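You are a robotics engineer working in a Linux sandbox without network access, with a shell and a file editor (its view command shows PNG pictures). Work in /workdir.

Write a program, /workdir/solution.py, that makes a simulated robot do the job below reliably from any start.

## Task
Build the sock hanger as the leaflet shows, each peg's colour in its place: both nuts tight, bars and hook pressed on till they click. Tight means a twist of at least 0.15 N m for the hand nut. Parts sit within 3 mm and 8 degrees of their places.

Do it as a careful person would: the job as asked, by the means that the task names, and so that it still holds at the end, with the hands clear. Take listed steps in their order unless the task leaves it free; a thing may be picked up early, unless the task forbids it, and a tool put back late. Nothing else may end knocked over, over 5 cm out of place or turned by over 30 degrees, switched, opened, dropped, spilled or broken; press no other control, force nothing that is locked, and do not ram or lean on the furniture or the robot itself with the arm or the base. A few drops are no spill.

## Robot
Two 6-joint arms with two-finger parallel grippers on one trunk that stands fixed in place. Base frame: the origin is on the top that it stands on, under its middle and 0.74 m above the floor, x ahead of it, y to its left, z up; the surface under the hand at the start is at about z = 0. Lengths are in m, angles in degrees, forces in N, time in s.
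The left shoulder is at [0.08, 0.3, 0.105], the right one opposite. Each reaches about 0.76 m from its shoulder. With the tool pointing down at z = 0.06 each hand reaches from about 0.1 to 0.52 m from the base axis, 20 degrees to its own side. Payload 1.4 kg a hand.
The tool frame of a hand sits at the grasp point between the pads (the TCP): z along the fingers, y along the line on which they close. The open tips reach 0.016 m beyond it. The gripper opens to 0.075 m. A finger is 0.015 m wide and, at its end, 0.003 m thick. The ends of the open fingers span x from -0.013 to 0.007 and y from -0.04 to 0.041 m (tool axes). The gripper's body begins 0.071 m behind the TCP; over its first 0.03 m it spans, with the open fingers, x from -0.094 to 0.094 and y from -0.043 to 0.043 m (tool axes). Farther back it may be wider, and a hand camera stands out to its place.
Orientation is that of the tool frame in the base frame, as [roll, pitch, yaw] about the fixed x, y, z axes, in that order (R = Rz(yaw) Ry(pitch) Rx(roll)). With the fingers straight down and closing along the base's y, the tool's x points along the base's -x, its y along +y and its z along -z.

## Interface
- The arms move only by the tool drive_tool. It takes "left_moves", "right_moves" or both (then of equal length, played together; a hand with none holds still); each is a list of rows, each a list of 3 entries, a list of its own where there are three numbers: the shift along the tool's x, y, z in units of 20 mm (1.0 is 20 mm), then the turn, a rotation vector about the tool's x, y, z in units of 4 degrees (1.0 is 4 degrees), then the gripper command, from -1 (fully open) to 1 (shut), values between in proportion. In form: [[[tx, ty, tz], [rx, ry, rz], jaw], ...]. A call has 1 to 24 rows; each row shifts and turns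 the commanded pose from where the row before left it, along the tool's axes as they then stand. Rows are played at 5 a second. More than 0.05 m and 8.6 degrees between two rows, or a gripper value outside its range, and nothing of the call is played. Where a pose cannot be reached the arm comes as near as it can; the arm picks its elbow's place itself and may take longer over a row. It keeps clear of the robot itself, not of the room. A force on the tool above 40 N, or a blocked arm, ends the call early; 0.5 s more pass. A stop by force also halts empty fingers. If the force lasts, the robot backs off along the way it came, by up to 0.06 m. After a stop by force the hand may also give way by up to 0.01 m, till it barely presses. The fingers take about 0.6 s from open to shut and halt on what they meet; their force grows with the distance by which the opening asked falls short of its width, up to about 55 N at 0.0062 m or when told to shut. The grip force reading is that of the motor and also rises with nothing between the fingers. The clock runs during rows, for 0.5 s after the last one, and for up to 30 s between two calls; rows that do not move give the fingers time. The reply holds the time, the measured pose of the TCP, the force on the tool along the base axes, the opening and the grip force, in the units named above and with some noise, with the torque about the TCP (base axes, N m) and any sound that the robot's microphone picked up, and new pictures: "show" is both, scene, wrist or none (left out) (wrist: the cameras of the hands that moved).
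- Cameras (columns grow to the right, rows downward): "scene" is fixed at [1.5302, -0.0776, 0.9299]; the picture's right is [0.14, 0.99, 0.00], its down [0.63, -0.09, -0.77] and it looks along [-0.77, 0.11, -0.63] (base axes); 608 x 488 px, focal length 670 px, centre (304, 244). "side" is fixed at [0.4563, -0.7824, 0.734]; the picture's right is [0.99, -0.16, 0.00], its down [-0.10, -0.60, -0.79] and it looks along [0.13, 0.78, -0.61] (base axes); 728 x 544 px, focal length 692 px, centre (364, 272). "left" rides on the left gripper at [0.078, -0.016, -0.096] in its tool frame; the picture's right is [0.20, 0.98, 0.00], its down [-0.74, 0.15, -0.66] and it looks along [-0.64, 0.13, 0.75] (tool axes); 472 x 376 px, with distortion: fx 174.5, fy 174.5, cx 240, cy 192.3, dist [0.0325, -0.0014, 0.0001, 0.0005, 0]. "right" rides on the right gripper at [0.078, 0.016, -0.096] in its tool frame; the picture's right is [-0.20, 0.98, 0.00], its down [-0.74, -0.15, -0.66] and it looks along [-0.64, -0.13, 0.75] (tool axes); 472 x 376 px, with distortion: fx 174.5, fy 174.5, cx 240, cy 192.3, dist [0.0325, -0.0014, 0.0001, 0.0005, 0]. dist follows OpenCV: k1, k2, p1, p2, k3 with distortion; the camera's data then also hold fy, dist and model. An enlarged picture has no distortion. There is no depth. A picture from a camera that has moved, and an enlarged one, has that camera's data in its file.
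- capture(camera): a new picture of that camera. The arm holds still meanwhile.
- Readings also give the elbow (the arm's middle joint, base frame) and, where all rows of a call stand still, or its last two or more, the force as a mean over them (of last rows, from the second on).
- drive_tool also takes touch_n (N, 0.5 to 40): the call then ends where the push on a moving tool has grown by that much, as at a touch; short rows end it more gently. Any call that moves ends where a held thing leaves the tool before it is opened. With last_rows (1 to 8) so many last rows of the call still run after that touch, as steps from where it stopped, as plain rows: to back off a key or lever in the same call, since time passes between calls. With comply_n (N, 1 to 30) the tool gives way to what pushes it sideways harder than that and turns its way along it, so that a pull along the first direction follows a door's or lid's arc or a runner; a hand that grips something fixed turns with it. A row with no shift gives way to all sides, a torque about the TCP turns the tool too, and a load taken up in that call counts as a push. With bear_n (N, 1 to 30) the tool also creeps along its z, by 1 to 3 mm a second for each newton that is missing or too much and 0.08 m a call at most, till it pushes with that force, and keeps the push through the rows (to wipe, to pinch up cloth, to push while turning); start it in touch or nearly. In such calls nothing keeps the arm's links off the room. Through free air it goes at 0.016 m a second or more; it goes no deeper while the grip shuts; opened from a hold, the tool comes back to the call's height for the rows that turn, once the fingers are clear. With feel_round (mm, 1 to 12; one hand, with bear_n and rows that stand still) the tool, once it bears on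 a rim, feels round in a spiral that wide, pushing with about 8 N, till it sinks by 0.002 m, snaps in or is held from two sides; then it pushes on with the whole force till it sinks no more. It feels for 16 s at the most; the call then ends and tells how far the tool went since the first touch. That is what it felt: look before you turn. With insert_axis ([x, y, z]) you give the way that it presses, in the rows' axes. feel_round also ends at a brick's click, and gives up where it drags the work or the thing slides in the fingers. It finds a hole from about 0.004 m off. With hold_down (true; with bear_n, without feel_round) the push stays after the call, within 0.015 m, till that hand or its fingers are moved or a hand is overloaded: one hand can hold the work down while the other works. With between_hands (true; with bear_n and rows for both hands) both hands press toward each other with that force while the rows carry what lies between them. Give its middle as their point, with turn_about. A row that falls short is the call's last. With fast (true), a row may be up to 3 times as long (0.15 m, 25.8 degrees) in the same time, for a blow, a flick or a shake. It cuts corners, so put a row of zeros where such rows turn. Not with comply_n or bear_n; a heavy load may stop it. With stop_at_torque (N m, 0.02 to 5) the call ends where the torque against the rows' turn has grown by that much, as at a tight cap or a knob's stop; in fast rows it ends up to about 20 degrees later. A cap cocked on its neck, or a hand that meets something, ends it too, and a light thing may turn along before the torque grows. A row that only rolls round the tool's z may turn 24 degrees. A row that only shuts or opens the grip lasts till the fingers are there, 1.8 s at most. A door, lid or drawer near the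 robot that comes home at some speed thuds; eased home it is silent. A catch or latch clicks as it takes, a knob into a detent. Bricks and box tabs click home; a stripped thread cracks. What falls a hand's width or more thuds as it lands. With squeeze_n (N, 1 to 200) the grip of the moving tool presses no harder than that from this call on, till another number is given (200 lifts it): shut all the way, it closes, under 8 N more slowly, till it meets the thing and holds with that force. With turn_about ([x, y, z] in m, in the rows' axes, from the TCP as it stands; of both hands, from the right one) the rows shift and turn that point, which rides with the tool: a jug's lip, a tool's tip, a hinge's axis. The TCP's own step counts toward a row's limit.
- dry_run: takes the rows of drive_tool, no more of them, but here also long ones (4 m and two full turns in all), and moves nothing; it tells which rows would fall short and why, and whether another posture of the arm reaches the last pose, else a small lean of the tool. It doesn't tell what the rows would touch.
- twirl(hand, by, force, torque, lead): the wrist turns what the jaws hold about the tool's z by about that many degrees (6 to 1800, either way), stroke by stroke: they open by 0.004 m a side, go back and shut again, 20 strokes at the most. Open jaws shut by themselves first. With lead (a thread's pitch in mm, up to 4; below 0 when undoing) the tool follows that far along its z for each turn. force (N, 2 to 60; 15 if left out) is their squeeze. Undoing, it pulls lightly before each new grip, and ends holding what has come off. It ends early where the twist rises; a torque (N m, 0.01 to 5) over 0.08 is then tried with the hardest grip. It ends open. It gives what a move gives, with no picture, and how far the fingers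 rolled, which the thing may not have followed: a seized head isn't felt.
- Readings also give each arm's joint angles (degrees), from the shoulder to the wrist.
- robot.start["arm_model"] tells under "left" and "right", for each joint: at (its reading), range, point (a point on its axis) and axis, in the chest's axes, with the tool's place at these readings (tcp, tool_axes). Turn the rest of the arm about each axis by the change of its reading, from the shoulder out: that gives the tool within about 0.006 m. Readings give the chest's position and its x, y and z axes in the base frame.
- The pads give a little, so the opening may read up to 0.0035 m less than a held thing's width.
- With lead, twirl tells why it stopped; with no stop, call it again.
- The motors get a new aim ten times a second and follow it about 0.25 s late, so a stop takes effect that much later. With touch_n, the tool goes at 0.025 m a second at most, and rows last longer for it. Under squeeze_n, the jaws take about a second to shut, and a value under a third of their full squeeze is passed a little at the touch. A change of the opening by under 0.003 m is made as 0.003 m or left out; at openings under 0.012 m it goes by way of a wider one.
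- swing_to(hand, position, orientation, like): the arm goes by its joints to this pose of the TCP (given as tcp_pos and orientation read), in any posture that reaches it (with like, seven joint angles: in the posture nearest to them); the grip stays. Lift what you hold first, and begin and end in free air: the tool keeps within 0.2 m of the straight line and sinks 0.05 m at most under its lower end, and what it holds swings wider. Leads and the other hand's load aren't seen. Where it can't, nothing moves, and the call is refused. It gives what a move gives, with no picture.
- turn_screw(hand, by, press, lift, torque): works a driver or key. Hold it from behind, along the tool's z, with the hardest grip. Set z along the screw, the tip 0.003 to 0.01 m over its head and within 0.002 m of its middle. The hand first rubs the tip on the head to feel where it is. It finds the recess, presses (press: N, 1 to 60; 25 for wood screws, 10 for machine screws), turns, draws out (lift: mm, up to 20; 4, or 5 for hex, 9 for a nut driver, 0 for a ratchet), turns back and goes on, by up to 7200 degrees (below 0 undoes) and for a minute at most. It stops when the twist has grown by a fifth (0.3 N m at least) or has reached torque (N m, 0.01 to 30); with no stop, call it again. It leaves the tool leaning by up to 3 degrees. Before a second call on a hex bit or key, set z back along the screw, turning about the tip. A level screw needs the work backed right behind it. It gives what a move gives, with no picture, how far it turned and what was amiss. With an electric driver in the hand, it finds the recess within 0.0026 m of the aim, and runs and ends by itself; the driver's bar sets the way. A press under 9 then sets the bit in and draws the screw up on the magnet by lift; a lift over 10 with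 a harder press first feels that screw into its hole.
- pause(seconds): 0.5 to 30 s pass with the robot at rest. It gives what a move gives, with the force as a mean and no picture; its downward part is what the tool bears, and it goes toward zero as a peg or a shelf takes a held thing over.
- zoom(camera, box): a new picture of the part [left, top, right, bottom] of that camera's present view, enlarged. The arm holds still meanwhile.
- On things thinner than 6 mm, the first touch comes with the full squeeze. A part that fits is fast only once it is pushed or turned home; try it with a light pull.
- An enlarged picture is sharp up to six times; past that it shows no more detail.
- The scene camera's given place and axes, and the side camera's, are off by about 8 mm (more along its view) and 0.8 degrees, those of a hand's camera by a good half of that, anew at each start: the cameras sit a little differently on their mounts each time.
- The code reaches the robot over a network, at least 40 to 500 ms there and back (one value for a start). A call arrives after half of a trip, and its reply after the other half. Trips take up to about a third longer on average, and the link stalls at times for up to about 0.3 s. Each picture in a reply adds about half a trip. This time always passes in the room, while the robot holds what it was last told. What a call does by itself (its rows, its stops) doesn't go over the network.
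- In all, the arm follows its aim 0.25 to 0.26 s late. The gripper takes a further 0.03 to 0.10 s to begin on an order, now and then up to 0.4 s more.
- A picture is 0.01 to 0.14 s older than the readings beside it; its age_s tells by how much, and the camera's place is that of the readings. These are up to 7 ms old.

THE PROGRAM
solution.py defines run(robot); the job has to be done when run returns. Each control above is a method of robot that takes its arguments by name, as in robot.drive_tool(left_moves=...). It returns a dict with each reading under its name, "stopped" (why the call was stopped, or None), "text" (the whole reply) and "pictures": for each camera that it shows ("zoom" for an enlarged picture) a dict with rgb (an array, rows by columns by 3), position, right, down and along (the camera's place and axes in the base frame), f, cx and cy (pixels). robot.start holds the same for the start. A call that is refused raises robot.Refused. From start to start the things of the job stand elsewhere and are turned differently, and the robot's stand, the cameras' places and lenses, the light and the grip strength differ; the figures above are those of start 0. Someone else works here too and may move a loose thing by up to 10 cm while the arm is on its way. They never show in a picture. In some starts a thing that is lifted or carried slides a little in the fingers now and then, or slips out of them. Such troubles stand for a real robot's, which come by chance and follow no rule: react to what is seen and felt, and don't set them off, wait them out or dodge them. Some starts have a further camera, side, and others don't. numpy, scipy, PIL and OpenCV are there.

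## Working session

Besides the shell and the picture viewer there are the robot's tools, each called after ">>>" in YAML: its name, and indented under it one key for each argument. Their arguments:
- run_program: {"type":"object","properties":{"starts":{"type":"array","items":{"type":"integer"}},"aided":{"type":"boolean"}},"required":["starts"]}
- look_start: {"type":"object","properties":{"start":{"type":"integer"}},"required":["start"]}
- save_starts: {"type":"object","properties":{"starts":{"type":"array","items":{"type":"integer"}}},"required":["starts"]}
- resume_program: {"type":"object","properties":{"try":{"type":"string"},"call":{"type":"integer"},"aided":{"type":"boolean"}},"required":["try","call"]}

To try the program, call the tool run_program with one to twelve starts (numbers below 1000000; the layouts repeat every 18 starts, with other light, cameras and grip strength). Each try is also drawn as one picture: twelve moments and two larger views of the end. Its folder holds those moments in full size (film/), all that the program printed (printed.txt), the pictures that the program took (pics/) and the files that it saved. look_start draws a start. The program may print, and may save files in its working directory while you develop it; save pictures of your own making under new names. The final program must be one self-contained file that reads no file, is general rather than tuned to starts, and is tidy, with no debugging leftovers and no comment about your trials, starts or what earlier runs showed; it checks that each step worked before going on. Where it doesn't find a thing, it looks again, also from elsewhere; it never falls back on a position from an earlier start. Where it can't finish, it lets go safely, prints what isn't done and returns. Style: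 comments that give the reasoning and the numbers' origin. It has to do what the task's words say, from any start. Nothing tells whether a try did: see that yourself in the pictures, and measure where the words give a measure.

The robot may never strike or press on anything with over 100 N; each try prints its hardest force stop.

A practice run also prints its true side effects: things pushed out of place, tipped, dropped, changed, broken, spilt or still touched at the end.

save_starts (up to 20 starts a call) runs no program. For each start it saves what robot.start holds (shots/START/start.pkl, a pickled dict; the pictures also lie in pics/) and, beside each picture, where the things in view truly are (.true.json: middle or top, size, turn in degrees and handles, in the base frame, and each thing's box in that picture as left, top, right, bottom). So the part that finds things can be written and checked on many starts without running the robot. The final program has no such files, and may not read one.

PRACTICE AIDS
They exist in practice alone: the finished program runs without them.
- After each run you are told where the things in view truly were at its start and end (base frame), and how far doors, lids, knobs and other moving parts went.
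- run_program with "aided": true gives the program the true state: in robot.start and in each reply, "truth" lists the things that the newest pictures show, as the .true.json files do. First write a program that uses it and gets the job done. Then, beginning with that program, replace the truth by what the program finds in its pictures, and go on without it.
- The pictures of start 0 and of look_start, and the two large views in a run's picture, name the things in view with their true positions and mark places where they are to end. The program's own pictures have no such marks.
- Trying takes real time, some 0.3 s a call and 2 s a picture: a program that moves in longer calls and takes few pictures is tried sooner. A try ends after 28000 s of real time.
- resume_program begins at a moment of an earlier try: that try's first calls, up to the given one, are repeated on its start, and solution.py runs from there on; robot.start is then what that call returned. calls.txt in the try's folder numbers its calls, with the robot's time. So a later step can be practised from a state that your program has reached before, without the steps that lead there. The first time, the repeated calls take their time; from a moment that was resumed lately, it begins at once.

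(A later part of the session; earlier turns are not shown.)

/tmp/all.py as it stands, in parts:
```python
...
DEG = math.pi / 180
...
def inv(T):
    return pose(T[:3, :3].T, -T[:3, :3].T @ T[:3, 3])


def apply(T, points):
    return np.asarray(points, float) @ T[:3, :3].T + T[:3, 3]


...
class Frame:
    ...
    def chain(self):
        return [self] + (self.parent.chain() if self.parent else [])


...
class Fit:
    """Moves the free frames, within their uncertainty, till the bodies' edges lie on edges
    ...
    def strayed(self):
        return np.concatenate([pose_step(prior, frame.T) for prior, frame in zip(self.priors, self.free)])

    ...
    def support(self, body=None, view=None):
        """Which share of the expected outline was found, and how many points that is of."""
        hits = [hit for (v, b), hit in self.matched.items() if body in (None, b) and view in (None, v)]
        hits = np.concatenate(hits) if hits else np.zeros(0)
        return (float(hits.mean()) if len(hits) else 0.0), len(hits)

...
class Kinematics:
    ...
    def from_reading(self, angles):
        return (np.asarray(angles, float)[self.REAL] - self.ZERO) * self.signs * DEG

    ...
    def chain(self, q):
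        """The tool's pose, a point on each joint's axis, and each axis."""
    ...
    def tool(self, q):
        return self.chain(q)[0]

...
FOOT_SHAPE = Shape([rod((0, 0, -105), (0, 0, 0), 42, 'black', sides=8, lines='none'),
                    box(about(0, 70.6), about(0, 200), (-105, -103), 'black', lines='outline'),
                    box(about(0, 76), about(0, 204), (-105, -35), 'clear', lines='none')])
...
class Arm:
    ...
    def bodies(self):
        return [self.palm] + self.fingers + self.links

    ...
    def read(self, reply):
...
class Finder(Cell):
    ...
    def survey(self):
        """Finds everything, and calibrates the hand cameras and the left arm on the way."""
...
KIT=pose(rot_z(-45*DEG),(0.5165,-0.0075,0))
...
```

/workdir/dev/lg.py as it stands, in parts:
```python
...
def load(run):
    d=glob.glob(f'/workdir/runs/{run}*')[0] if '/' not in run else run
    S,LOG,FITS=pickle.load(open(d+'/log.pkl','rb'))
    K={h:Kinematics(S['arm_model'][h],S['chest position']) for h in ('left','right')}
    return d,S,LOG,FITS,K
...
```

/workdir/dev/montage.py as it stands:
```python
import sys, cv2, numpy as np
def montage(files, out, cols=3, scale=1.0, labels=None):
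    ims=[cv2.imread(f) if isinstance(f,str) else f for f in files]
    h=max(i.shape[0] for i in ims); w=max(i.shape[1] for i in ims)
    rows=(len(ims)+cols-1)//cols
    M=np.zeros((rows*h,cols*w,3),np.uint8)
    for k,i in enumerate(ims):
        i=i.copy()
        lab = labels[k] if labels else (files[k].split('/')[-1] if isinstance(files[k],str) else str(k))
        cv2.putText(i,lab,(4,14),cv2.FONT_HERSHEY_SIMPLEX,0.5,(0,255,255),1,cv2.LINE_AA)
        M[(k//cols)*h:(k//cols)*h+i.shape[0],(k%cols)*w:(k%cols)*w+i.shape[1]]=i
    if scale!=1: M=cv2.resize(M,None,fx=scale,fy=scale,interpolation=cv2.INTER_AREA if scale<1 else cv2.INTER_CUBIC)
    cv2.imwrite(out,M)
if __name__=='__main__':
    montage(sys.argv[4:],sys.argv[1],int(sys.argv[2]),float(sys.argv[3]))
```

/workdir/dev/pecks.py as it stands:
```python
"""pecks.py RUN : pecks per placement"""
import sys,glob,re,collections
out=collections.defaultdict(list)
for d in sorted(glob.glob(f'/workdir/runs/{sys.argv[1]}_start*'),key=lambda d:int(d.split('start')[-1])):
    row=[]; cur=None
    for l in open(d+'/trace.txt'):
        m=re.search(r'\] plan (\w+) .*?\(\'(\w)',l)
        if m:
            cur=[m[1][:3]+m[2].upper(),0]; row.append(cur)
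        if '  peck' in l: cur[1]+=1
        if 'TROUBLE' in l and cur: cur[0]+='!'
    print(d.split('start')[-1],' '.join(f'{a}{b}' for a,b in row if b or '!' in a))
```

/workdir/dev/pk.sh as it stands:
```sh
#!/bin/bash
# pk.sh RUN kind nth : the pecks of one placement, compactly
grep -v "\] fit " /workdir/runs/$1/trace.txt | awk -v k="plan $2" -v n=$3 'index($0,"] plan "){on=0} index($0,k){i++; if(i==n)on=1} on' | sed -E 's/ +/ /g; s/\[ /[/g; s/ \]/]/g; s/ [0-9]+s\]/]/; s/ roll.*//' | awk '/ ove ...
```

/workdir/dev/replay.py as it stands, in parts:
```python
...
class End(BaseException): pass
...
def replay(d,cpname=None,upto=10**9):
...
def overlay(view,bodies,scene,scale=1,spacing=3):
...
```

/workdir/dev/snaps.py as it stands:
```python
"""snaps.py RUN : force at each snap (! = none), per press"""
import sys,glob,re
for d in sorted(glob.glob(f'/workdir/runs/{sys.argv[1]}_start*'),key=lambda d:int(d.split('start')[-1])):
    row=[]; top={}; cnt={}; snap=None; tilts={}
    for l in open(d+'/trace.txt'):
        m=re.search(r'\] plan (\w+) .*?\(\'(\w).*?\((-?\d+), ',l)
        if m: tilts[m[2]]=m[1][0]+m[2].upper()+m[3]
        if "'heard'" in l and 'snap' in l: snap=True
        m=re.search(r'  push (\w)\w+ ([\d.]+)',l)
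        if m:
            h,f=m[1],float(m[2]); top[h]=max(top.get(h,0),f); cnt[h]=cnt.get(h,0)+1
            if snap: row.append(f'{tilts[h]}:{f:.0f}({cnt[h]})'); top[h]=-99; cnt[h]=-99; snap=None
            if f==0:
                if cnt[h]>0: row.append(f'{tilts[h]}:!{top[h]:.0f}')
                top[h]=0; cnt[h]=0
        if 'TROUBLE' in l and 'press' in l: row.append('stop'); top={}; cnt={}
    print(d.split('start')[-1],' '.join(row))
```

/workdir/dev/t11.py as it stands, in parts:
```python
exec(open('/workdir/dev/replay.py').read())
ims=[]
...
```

```bash
cd /workdir && cat > /tmp/a8.py <<'EOF'
exec(open('/workdir/dev/replay.py').read())
c=replay('038_start1','read'); L,R=c.arms
for a in c.arms: a.errors[:]=0
def segs(a,q):
    T,P,A=a.kin.chain(q); P=np.r_[P[1:5],[apply(T,(-.044,0,-.07))]]
    return np.concatenate([np.linspace(P[i],P[i+1],30) for i in range(4)])
def mind(ql,qr):
    A,B=segs(L,ql),segs(R,qr); d=np.linalg.norm(A[:,None]-B,axis=2); i,j=np.unravel_index(d.argmin(),d.shape); return round(d.min()*1e3),round(i/30,1),round(j/30,1)
Q={}
for s in (1,2,3,4,5,6,8,9,10,11,14):
    S,log,F=pickle.load(open(f'runs/038_start{s}/log.pkl','rb'))
    Q[s]=[(L.kin.from_reading(e[3]['left_joint angles']),R.kin.from_reading(e[3]['right_joint angles']),e[0]) for e in log if 'left_joint angles' in e[3] and 30<e[0]<44 and abs(e[3]['left_joint angles'][0])>70]
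    print(s,min((*mind(a,b),n) for a,b,n in Q[s]),'pole',round(min(np.hypot(*segs(L,a)[:,:2].T).min() for a,b,n in Q[s])*1e3))
for p in ((-40,-25,75,76),(-48,-45,75,90),(-40,-50,85,88),(-45,10,60,88),(-45,20,55,88),(-45,25,45,88),(-45,30,45,88),(-20,-45,85,88),(0,-45,75,88)):
    q=np.r_[p,0,0]*DEG; T=R.kin.tool(q)
    print(p,min(mind(a,q) for s in Q for a,b,n in Q[s]),(inv(KIT)@T)[:3,3]*1e3,(R.kin.low[1]/DEG).round())
EOF
python3 /tmp/a8.py
```

```text
1 (122, np.float64(3.0), np.float64(1.2), 39) pole 80
2 (132, np.float64(3.0), np.float64(1.1), 32) pole 74
3 (190, np.float64(3.0), np.float64(1.1), 32) pole 104
4 (162, np.float64(3.0), np.float64(1.1), 36) pole 82
5 (158, np.float64(3.0), np.float64(1.1), 32) pole 81
6 (167, np.float64(3.0), np.float64(1.1), 32) pole 97
8 (156, np.float64(3.1), np.float64(1.1), 32) pole 80
9 (190, np.float64(3.4), np.float64(1.1), 32) pole 94
10 (170, np.float64(3.4), np.float64(1.1), 32) pole 76
11 (195, np.float64(3.3), np.float64(1.1), 32) pole 101
14 (131, np.float64(3.0), np.float64(1.1), 38) pole 66
(-40, -25, 75, 76) (122, np.float64(3.0), np.float64(1.2)) [ 109.26 -509.92  370.87] -88.0
(-48, -45, 75, 90) (117, np.float64(3.0), np.float64(1.4)) [ -26.12 -534.33  375.6 ] -88.0
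(-40, -50, 85, 88) (135, np.float64(3.0), np.float64(1.5)) [ -29.58 -522.07  342.02] -88.0
(-45, 10, 60, 88) (158, np.float64(3.7), np.float64(0.8)) [ 208.8  -529.62  265.88] -88.0
(-45, 20, 55, 88) (173, np.float64(4.0), np.float64(0.7)) [ 243.63 -529.62  231.78] -88.0
(-45, 25, 45, 88) (182, np.float64(4.0), np.float64(0.7)) [ 274.53 -529.62  245.15] -88.0
(-45, 30, 45, 88) (191, np.float64(4.0), np.float64(0.7)) [ 285.34 -529.62  212.33] -88.0
(-20, -45, 85, 88) (145, np.float64(3.8), np.float64(4.0)) [ -18.88 -484.35  335.31] -88.0
(0, -45, 75, 88) (144, np.float64(3.4), np.float64(4.0)) [ -48.52 -462.18  382.19] -88.0
```

```bash
cd /workdir && cat > /tmp/a9.py <<'EOF'
exec(open('/workdir/dev/replay.py').read())
ims=[]
_s=Fit.solve
def s2(self,*a,**k):
    _s(self,*a,**k)
    if self.bodies[0].shape is FOOT_SHAPE:
        print(self.support(),self.strayed()*MMD,[self.support(view=v) for v in self.views])
        for v in self.views: ims.append(cv2.resize(overlay(v,self.bodies,self.scene,1,5),(480,380)))
        raise End()
    return self
Fit.solve=s2
for s in (10,14,5,9):
    c=replay(f'038_start{s}')
    try: c.survey()
    except End: pass
ims+=[ims[0]*0]*8
cv2.imwrite('view/m49.png',np.vstack([np.hstack(ims[:4]),np.hstack(ims[4:8])]))
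EOF
python3 /tmp/a9.py
```

```text
(0.34065934065934067, 182) [-19.42  19.68  -0.    -0.    -0.    -0.11] [(0.5980392156862745, 102), (0.0125, 80)]
(0.5578947368421052, 95) [ 0.33 17.08 -0.   -0.   -0.    0.19] [(0.5578947368421052, 95), (0.0, 0)]
(0.5672514619883041, 171) [-7.18 13.39  0.    0.    0.    1.06] [(0.5544554455445545, 101), (0.5857142857142857, 70)]
(0.4375, 176) [-25.76   3.3    0.     0.     0.    -0.29] [(0.32954545454545453, 88), (0.5454545454545454, 88)]
```

View /workdir/view/m49.png

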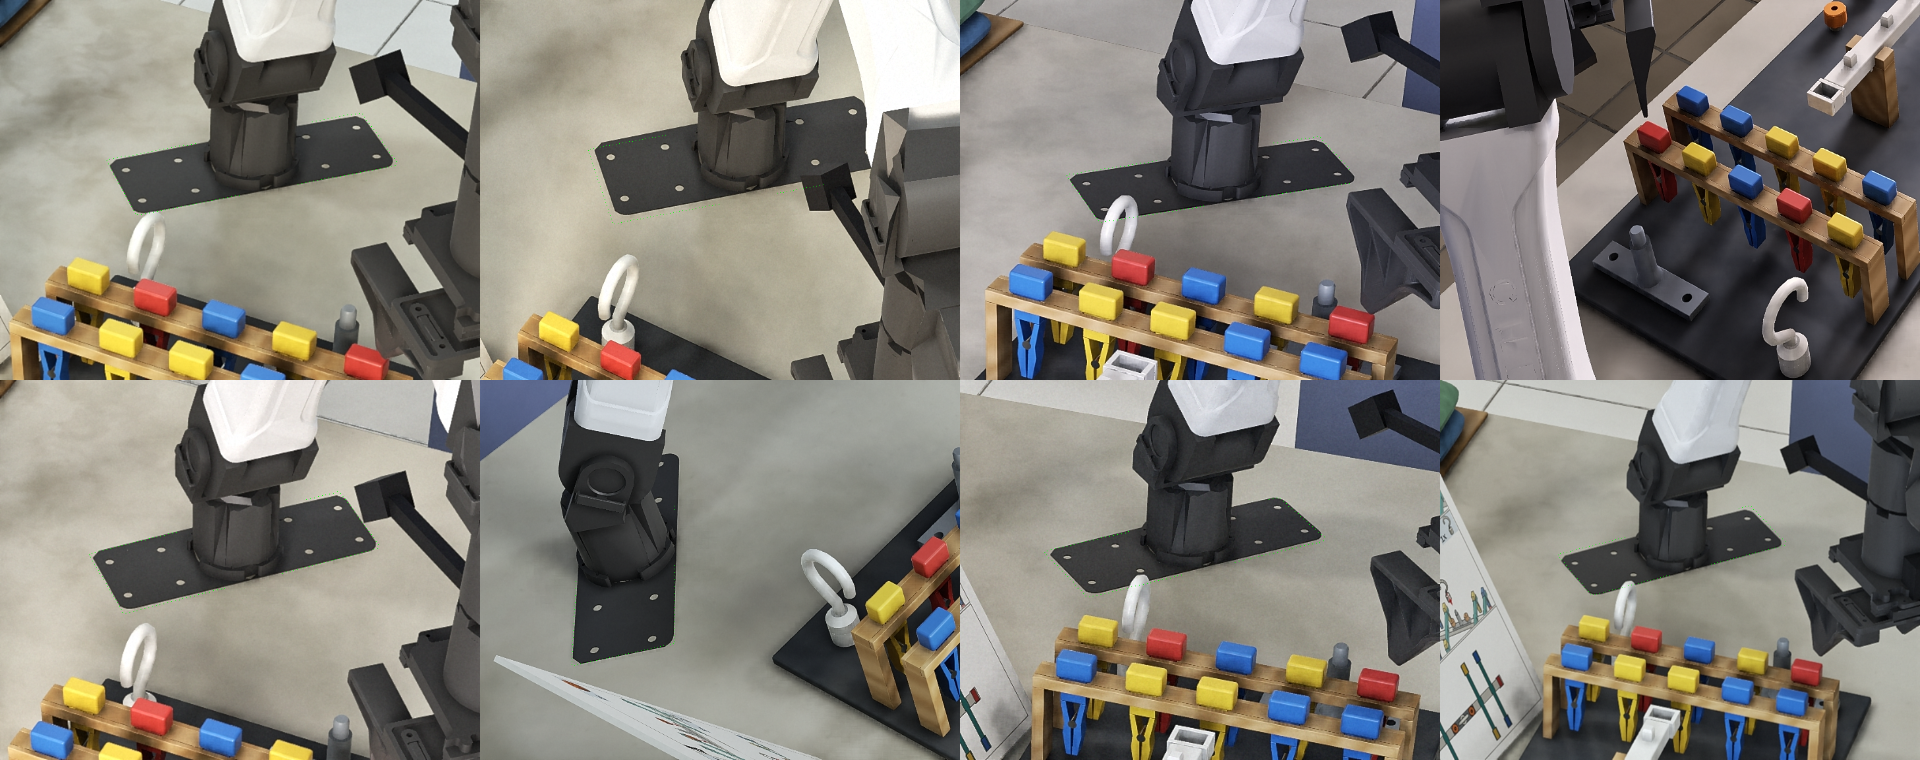

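```bash
cd /workdir
cat > /tmp/a10.py <<'EOF'
import pickle,numpy as np
for s in (2,3,8,11,9,10,5,4,6):
    S,log,F=pickle.load(open(f'/workdir/runs/038_start{s}/log.pkl','rb'))
    cam={e[0]:e[2]['camera'] for e in log if e[1]=='zoom'}
    H=[];X=[]
    for i,f in enumerate(F):
        if not f['free'] or f['free'][0][0] not in('left','right'): continue
        free=[b[3] for b in f['bodies']]
        for call,pic,E in f['views']:
            h=[(v,b) for (c,b),v in f['sup'].items() if c==call]
            n=sum(v[1] for v,b in h)
            if n: (H if cam[call] in('left','right') else X).append((round(sum(v[0]*v[1] for v,b in h)/n,2),n,f['n']))
    print(s,'hand',np.percentile([h[0] for h in H],(5,25,50)).round(2),sorted(H)[:4],'min n',min(h[1] for h in H),'fixed',np.percentile([h[0] for h in X],(5,50)).round(2),sorted(X)[:2])
EOF
python3 /tmp/a10.py
```

```text
2 hand [0.66 0.76 0.81] [(0.56, 161, 683), (0.58, 632, 595), (0.59, 566, 597), (0.61, 130, 607)] min n 54 fixed [0.85 0.92] [(0.82, 549, 705), (0.83, 652, 731)]
3 hand [0.71 0.8  0.84] [(0.52, 193, 783), (0.63, 134, 755), (0.64, 332, 335), (0.69, 322, 788)] min n 59 fixed [0.85 0.94] [(0.82, 404, 916), (0.84, 948, 749)]
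8 hand [0.65 0.8  0.84] [(0.55, 62, 35), (0.61, 362, 559), (0.61, 362, 563), (0.61, 366, 573)] min n 56 fixed [0.81 0.87] [(0.69, 260, 603), (0.79, 384, 608)]
11 hand [0.76 0.84 0.87] [(0.68, 165, 836), (0.68, 291, 777), (0.73, 211, 772), (0.73, 353, 716)] min n 61 fixed [0.85 0.92] [(0.78, 467, 930), (0.8, 591, 927)]
9 hand [0.59 0.7  0.75] [(0.53, 178, 538), (0.54, 176, 520), (0.55, 178, 206), (0.55, 179, 224)] min n 60 fixed [0.88 0.91] [(0.87, 341, 621), (0.87, 341, 639)]
10 hand [0.81 0.85 0.88] [(0.74, 289, 30), (0.77, 214, 30), (0.8, 304, 204), (0.81, 258, 56)] min n 60 fixed [0.89 0.91] [(0.87, 619, 204), (0.88, 619, 243)]
5 hand [0.29 0.34 0.84] [(0.26, 444, 241), (0.27, 443, 176), (0.28, 445, 262), (0.28, 446, 260)] min n 58 fixed [0.66 0.9 ] [(0.64, 493, 284), (0.65, 496, 197)]
4 hand [0.45 0.71 0.81] [(0.15, 179, 677), (0.21, 288, 692), (0.25, 244, 675), (0.25, 572, 697)] min n 62 fixed [0.3  0.88] [(0.26, 488, 658), (0.28, 436, 664)]
6 hand [0.32 0.78 0.85] [(0.09, 587, 749), (0.13, 480, 749), (0.18, 391, 754), (0.19, 244, 741)] min n 53 fixed [0.27 0.91] [(0.07, 444, 741), (0.22, 581, 730)]
```

```bash
cd /workdir && grep -v "\] fit " runs/038_start11/trace.txt | grep -B5 -A3 "STOPPED" | head -12 | sed -E 's/ +/ /g' | cut -c1-230; grep -h "  push" runs/038_start3/trace.txt | tail -32 | head -26 | awk 'NR%3==1' | sed -E 's/ +/ /g' | cut -c1-200;  grep -h "  push" runs/038_start2/trace.txt | tail -18 | head -13 | awk 'NR%2==1' | sed -E 's/ +/ /g' | cut -c1-200; for s in 2 3 11; do dev/pk.sh 038_start$s hook 1 | tail -2; done
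```

```text
[268 327s] push right 23.7 [ -1.41 -0.24 -24.05] [-0.87 2.04 0.42] [-2.5 -1. 21.3] [-0.32 9.41 6.24 18.6 4.96 0.4 ]
[269 328s] push right 23.7 [ -2.31 0.51 -18.23] [-1.5 -0.99 0.52] [-0.7 -0.8 19.4] [ 0.17 7.94 6.31 19.38 5.25 -0.07]
[270 329s] push right 23.7 [ -1.32 0.15 -17.91] [ 1.39 -0.71 0.18] [ 4.7 1.4 21.7] [-0.52 8.01 7.16 18.95 3.93 0.6 ]
[271 330s] EXTRA {'heard': 'snap'}
[271 330s] push right 23.7 [ -1.75 -0.27 -19.35] [-2.03 1.41 0.21] [-3.1 0.4 24.5] [-0.3 10.04 5.9 18.27 4.69 0.17]
[272 331s] STOPPED swing_to stopped (right hand): the arm was blocked; the commanded pose is now the measured one
[272 331s] push right 15.7 [-0.23 4.19 1.3 ] [0.48 0.16 0.44] [-3.4 -1.8 6.5] None
[279 339s] TROUBLE the right arm was stopped while pressing
[280 343s] plan bar 7.2 12 [('right', [79.0, -0.0, 90.0], (42, 91)), ('right', [79.0, -0.0, 90.0], (42, 91))]
--
[524 761s] turn 15 63 0.0215 [-0.05 -0.02 0.09] None ['stopped', 'stops so far']
[528 770s] turn 15 62 0.0208 [-0.04 -0.08 0.04] None ['stopped', 'stops so far']
[1037 1402s] push left 0 [-0.81 -0.45 -2.48] [-0.1 0.12 0.05] [-1.9 1.7 -0.9] [-0.15 -0.11 -1.1 0.67 0.07 -0.18]
[1053 1415s] push left 7 [ -0.81 -0.93 -10.39] [ 0.96 1.57 -0.33] [-2. 1. 6.1] [-0.21 3.49 1.2 6.85 -0.35 0.37]
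[1056 1417s] push left 14 [ -2.28 0.82 -13.32] [0.15 2.4 0.15] [-3. 2.5 14.8] [ 0.3 6.26 3.12 12.96 1.79 -0.57]
[1059 1420s] push left 17 [ -2.39 1.31 -14.66] [-1.14 1.85 0.45] [-4.1 2. 16.4] [ 0.38 7.11 4.58 15.17 2.06 -0.37]
[1062 1423s] push left 20 [ -3.87 1.53 -16.96] [-0.77 0.16 0.24] [ 0.5 -1.2 19. ] [ 0.42 7.05 6.1 17.8 2.19 -0.77]
[1065 1426s] push left 20.6 [ -3.75 1.38 -17.33] [-0.15 -1.08 0.42] [-1.1 -1. 20.6] [ 0.26 7.22 6.42 18.73 2.07 -0.26]
[1068 1428s] push left 20.6 [ -3.44 0.65 -16.81] [ 1.21 -0.81 0.1 ] [ 1.9 -0.2 19.5] [-0.19 7.24 6.52 18.6 1.1 0.28]
[1071 1431s] push left 20.6 [ -2.98 0.46 -22.24] [ 1.5 1.41 -0.03] [-3.9 4.6 19.7] [-0.31 8.08 5.67 18.68 0.96 0.35]
[1074 1434s] push left 20.6 [ -2.97 0.61 -22.03] [0.94 2.85 0.08] [-3.3 4.5 19.3] [-0.23 8.15 5.38 18.34 1.14 0.3 ]
[251 290s] push right 1.5 [ 0.68 0.11 -0.62] [ 0.38 -0.31 -0.21] [4.7 5.4 3.2] [-0.28 -0.35 0.26 0.55 -0.58 -0.51]
[882 1309s] push left 1.5 [-0.19 -0.92 -5.22] [-0.13 0.35 -0.1 ] [-3.9 1.4 0.5] [0.34 1.01 1. 0.78 0.24 0.39]
[884 1311s] push left 7 [ 0.23 -0.65 -10.64] [1.16 1.3 0.01] [-2.3 2.1 5.2] [-0.24 3.29 1.32 8. -0.43 0.49]
[886 1312s] push left 13 [ 0.06 -1.64 -12.25] [ 0.85 -1.51 -0.31] [ 4.7 -2.9 13.2] [-0.35 4.07 4.18 13.32 -0.88 0.53]
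[888 1314s] push left 15 [ -0.21 -2.06 -13.1 ] [-1.09 -1.47 -0.62] [ 4.2 -2.3 15.4] [ 0.41 4.73 5.3 14.65 -0.08 -0.55]
[890 1316s] push left 17 [ 0.81 -2.36 -14.43] [-1.72 0.96 -0.27] [-3.3 1.5 15.9] [ 0.54 6.97 4.72 17.32 0.21 -0.15]
[892 1318s] push left 19 [ 0.63 -2.44 -17.85] [ 0.19 1.86 -0.47] [-2.4 1.9 18.2] [-0.25 7.57 5.18 19.1 -0.74 0.38]
[866] over [-0.64 0.64 -3.41] aside [0. 0.]  peck [0.11 -0.1 -3.84] seen [0.6 0.83 -2.54] [0.1 -0.43 0.] base [0.11 -0.14 -0.48 0.01 -0.03 -0.04]
[873] hook [-1.1 -0.33 1.05 -0.71 0.5 1.47] spine [0.18 -0.39 0.1 0.35 0.03 0.03]
[948] over [-0.09 -0.25 -1.27] aside [0. 0.]  peck [0.08 1.7 -7.96] seen [0.05 1.24 -7.18] [0.04 0.08 0.02] base [0.02 0.05 -0.12 0.03 0. 0.]
[955] hook [-0.23 0.3 0.86 -0.9 0.44 -1.15] spine [-0.66 -0.13 0.26 0.78 -0.11 -0.09]
[927] over [-2.28 0.12 3.01] aside [0. 0.]  peck [-0.3 0.74 -9.14] seen [0.14 0.19 -10.77] [-0.28 0.6 0.14] base [-0.15 -0.04 -0.28 -0.01 0.09 -0.03]
[934] hook [0.14 0.25 1.64 -0.25 -0.06 -0.24] spine [-0.79 0.47 -0.16 0.24 0.1 0.07]
```

```bash
cd /workdir; ls; wc -l src/*
```

```text
dev
pics
runs
shots
solution.py
src
start0
view
    92 src/10_math.py
   133 src/20_shape.py
   298 src/30_vision.py
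    91 src/40_kinematics.py
   132 src/50_things.py
   284 src/60_arm.py
   167 src/70_cell.py
   416 src/75_finding.py
   448 src/80_handling.py
   214 src/85_job.py
  2275 total
```

```bash
cd /workdir; cat src/10_math.py src/20_shape.py
```

```text
import contextlib
import itertools
import math

import cv2
import numpy as np
from scipy.linalg import block_diag
from scipy.spatial.transform import Rotation

MM = 0.001
DEG = math.pi / 180
UP = np.array([0.0, 0.0, 1.0])


# ---------------------------------------------------------------- poses

def pose(rot=None, pos=None):
    out = np.eye(4)
    if rot is not None:
        out[:3, :3] = rot
    if pos is not None:
        out[:3, 3] = pos
    return out


def shift(x=0.0, y=0.0, z=0.0):
    return pose(pos=(x, y, z))


def inv(T):
    return pose(T[:3, :3].T, -T[:3, :3].T @ T[:3, 3])


def apply(T, points):
    return np.asarray(points, float) @ T[:3, :3].T + T[:3, 3]


def rot_exp(vector):
    return cv2.Rodrigues(np.asarray(vector, float))[0]


def rot_log(rot):
    return Rotation.from_matrix(rot).as_rotvec()


def rot_x(angle):
    return rot_exp((angle, 0, 0))


def rot_y(angle):
    return rot_exp((0, angle, 0))


def rot_z(angle):
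    return rot_exp((0, 0, angle))


def step_pose(T, step):
    """T shifted by step[:3] and turned by step[3:], both along its own axes."""
    return T @ pose(rot_exp(step[3:]), step[:3])


def pose_step(A, B):
    """The step that step_pose needs to get from A to B."""
    D = inv(A) @ B
    return np.r_[D[:3, 3], rot_log(D[:3, :3])]


def blend(A, B, part):
    return step_pose(A, part * pose_step(A, B))


def yaw_of(T):
    return math.atan2(T[1, 0], T[0, 0])


def lean_of(T):
    return math.acos(min(1.0, T[2, 2]))


def wrap(angle, period=2 * math.pi):
    return (angle + period / 2) % period - period / 2


def unit(vectors):
    return vectors / np.maximum(np.linalg.norm(vectors, axis=-1, keepdims=True), 1e-12)


def spread(shift_mm, turn_deg):
    """Covariance of a pose from standard deviations (one number, or one per axis)."""
    return np.diag(np.r_[np.broadcast_to(shift_mm, 3) * MM, np.broadcast_to(turn_deg, 3) * DEG] ** 2)


# ---------------------------------------------------------------- shapes

# Surface colours as the cameras show them in even light (RGB).
PAINT = {'mat': (69, 70, 74), 'table': (195, 192, 184), 'white': (215, 215, 218),
         'teal': (45, 145, 145), 'wood': (165, 122, 72), 'orange': (215, 130, 45),
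         'brass': (170, 135, 40), 'grey': (126, 129, 136), 'blue': (40, 95, 190),
         'yellow': (195, 168, 40), 'red': (180, 42, 46), 'black': (26, 26, 27),
         'steel': (105, 105, 108), 'hole': (35, 25, 20), 'paper': (205, 203, 200),
         'clear': (0, 0, 0)}  # clear things are in the arms' way, but hide nothing
PAINTS = list(PAINT)


class Solid:
    """A convex piece between two like polygons, with its edges rounded by `r`.
    `lines` says which edges are looked for in pictures: all, the outline or none."""

    def __init__(self, low, high, paint, r=0.0, lines='all'):
        low, high = np.asarray(low, float), np.asarray(high, float)
        n, nxt = len(low), np.roll(np.arange(len(low)), -1)
        self.corners = np.r_[low, high]
        middle = self.corners.mean(0)
        normals = unit(np.r_[np.cross(high[nxt] - low, high - low[nxt]),
                             [np.cross(ring - middle, ring[nxt] - middle).sum(0) for ring in (low, high)]])
        centres = np.r_[(low + low[nxt] + high + high[nxt]) / 4, [low.mean(0), high.mean(0)]]
        normals *= np.sign(np.sum(normals * (centres - middle), 1))[:, None]
        self.planes = np.c_[normals, (self.corners @ normals.T).max(0) + r]
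        sides = normals[:n]
        self.a, self.b = np.r_[low, high, low[nxt]], np.r_[low[nxt], high[nxt], high[nxt]]
        self.n1 = np.r_[sides, sides, sides]
        self.n2 = np.r_[np.tile(normals[n], (n, 1)), np.tile(normals[n + 1], (n, 1)), sides[nxt]]
        self.ball = np.r_[middle, np.linalg.norm(self.corners - middle, axis=1).max() + r]
        self.paint, self.r, self.lines = PAINTS.index(paint), r, lines


def oblong(x, y, z):
    return [(x[0], y[0], z), (x[1], y[0], z), (x[1], y[1], z), (x[0], y[1], z)]


def about(middle, width):
    return middle - width / 2, middle + width / 2


def box(x, y, z, paint, r=0.0, lines='all'):
    """A box over the given ranges (mm)."""
    x, y, z = (np.array([min(span) + r, max(span) - r]) * MM for span in (x, y, z))
    return Solid(oblong(x, y, z[0]), oblong(x, y, z[1]), paint, r * MM, lines)


def taper(x0, y0, z0, x1, y1, z1, paint, lines='all'):
    """A piece that runs from one oblong to another (mm)."""
    return Solid(np.array(oblong(x0, y0, z0)) * MM, np.array(oblong(x1, y1, z1)) * MM, paint, 0.0, lines)


def rod(a, b, radius, paint, end_radius=None, sides=20, lines='all'):
    """A round piece from point a to point b (mm)."""
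    a, b = np.array(a, float), np.array(b, float)
    axis = unit(b - a)
    e1 = unit(np.cross(axis, (0.0, 1.0, 0.0) if abs(axis[1]) < 0.9 else (1.0, 0.0, 0.0)))
    angles = np.arange(sides) * 2 * math.pi / sides
    ring = np.outer(np.cos(angles), e1) + np.outer(np.sin(angles), np.cross(axis, e1))
    ring *= 2 / (1 + math.cos(math.pi / sides))
    return Solid((a + radius * ring) * MM, (b + (end_radius or radius) * ring) * MM, paint, 0.0, lines)


class Shape:
    """Solids gathered into arrays, for casting rays, measuring gaps and drawing edges."""

    def __init__(self, solids):
        self.solids = solids
        most = max(len(s.planes) for s in solids)
        self.planes = np.array([s.planes[np.arange(most) % len(s.planes)] for s in solids])
        self.balls = np.array([s.ball for s in solids])
        self.paints = np.array([s.paint for s in solids])
        self.a, self.b, self.n1, self.n2 = (np.concatenate([getattr(s, key) for s in solids])
                                            for key in ('a', 'b', 'n1', 'n2'))
        self.owner = np.concatenate([np.full(len(s.a), i) for i, s in enumerate(solids)])
        self.r = np.array([s.r for s in solids])[self.owner]
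        lines = np.array([s.lines for s in solids])[self.owner]
        self.drawn = lines != 'none'
        self.sharp = (lines == 'all') & (np.sum(self.n1 * self.n2, 1) < math.cos(35 * DEG))
        self.corners = np.concatenate([s.corners for s in solids])
        self.low, self.high = self.corners.min(0) - self.r.max(), self.corners.max(0) + self.r.max()
        self.middle, self.radius = (self.low + self.high) / 2, np.linalg.norm(self.high - self.low) / 2

    def cast(self, origin, rays, skip=None):
        """Distance to, and paint of, the first solid on each unit ray (inf and -1 for none)."""
        to_ball = self.balls[:, :3] - origin
        along = rays @ to_ball.T
        near = (np.sum(to_ball ** 2, 1) - along ** 2 < self.balls[:, 3] ** 2) & (along > -self.balls[:, 3])
        near &= self.paints != PAINTS.index('clear')
        if skip is not None:
            near[np.arange(len(rays)), skip] = False
        ray, solid = np.nonzero(near)
        room = (self.planes[:, :, 3] - self.planes[:, :, :3] @ origin)[solid]
        rate = np.einsum('kpi,ki->kp', self.planes[solid, :, :3], rays[ray])
        at = room / np.where(np.abs(rate) < 1e-9, 1e-9, rate)
        enter = np.where(rate <= -1e-9, at, -np.inf).max(1)
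        hit = (enter < np.where(rate > -1e-9, at, np.inf).min(1)) & (enter > 0)
        order = np.argsort(-enter[hit])
        distance, paint = np.full(len(rays), np.inf), np.full(len(rays), -1)
        distance[ray[hit][order]] = enter[hit][order]
        paint[ray[hit][order]] = self.paints[solid[hit][order]]
        return distance, paint

    def gap(self, points, reach=0.05):
        """Distance of each point from the shape, somewhat short near corners; `reach` at most."""
        flat = points.reshape(-1, 3)
        out = np.full(len(flat), reach)
        close = np.nonzero(np.all((flat > self.low - reach) & (flat < self.high + reach), 1))[0]
        flat = flat[close].T
        for solid in self.solids if len(close) else ():
            out[close] = np.minimum(out[close], (solid.planes[:, :3] @ flat - solid.planes[:, 3:]).max(0))
        return out.reshape(points.shape[:-1])

    def skin(self, spacing):
        """Points on the surface, about `spacing` apart, the corners among them."""
        points = []
        for solid in self.solids:
            low, high = np.split(solid.corners, 2)
            count = int(np.linalg.norm(high - low, axis=1).max() / spacing) + 2
            rings = [low + t * (high - low) for t in np.linspace(0, 1, count)]
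            for cap in (low, high):
                count = int(np.linalg.norm(cap - cap.mean(0), axis=1).max() / spacing) + 2
                rings += [cap.mean(0) + t * (cap - cap.mean(0)) for t in np.linspace(0, 1, count)[:-1]]
            for ring in rings:
                for a, b in zip(ring, np.roll(ring, 1, 0)):
                    points.append(np.linspace(a, b, int(np.linalg.norm(b - a) / spacing) + 1, endpoint=False))
        points = np.concatenate(points)
        points = points[np.argsort(-np.linalg.norm(points - self.middle, axis=1))]
        points = points[self.gap(points) > -self.r.max() - 0.5 * MM]
        return points[np.unique(np.floor(points / (0.8 * spacing)), axis=0, return_index=True)[1]]
```

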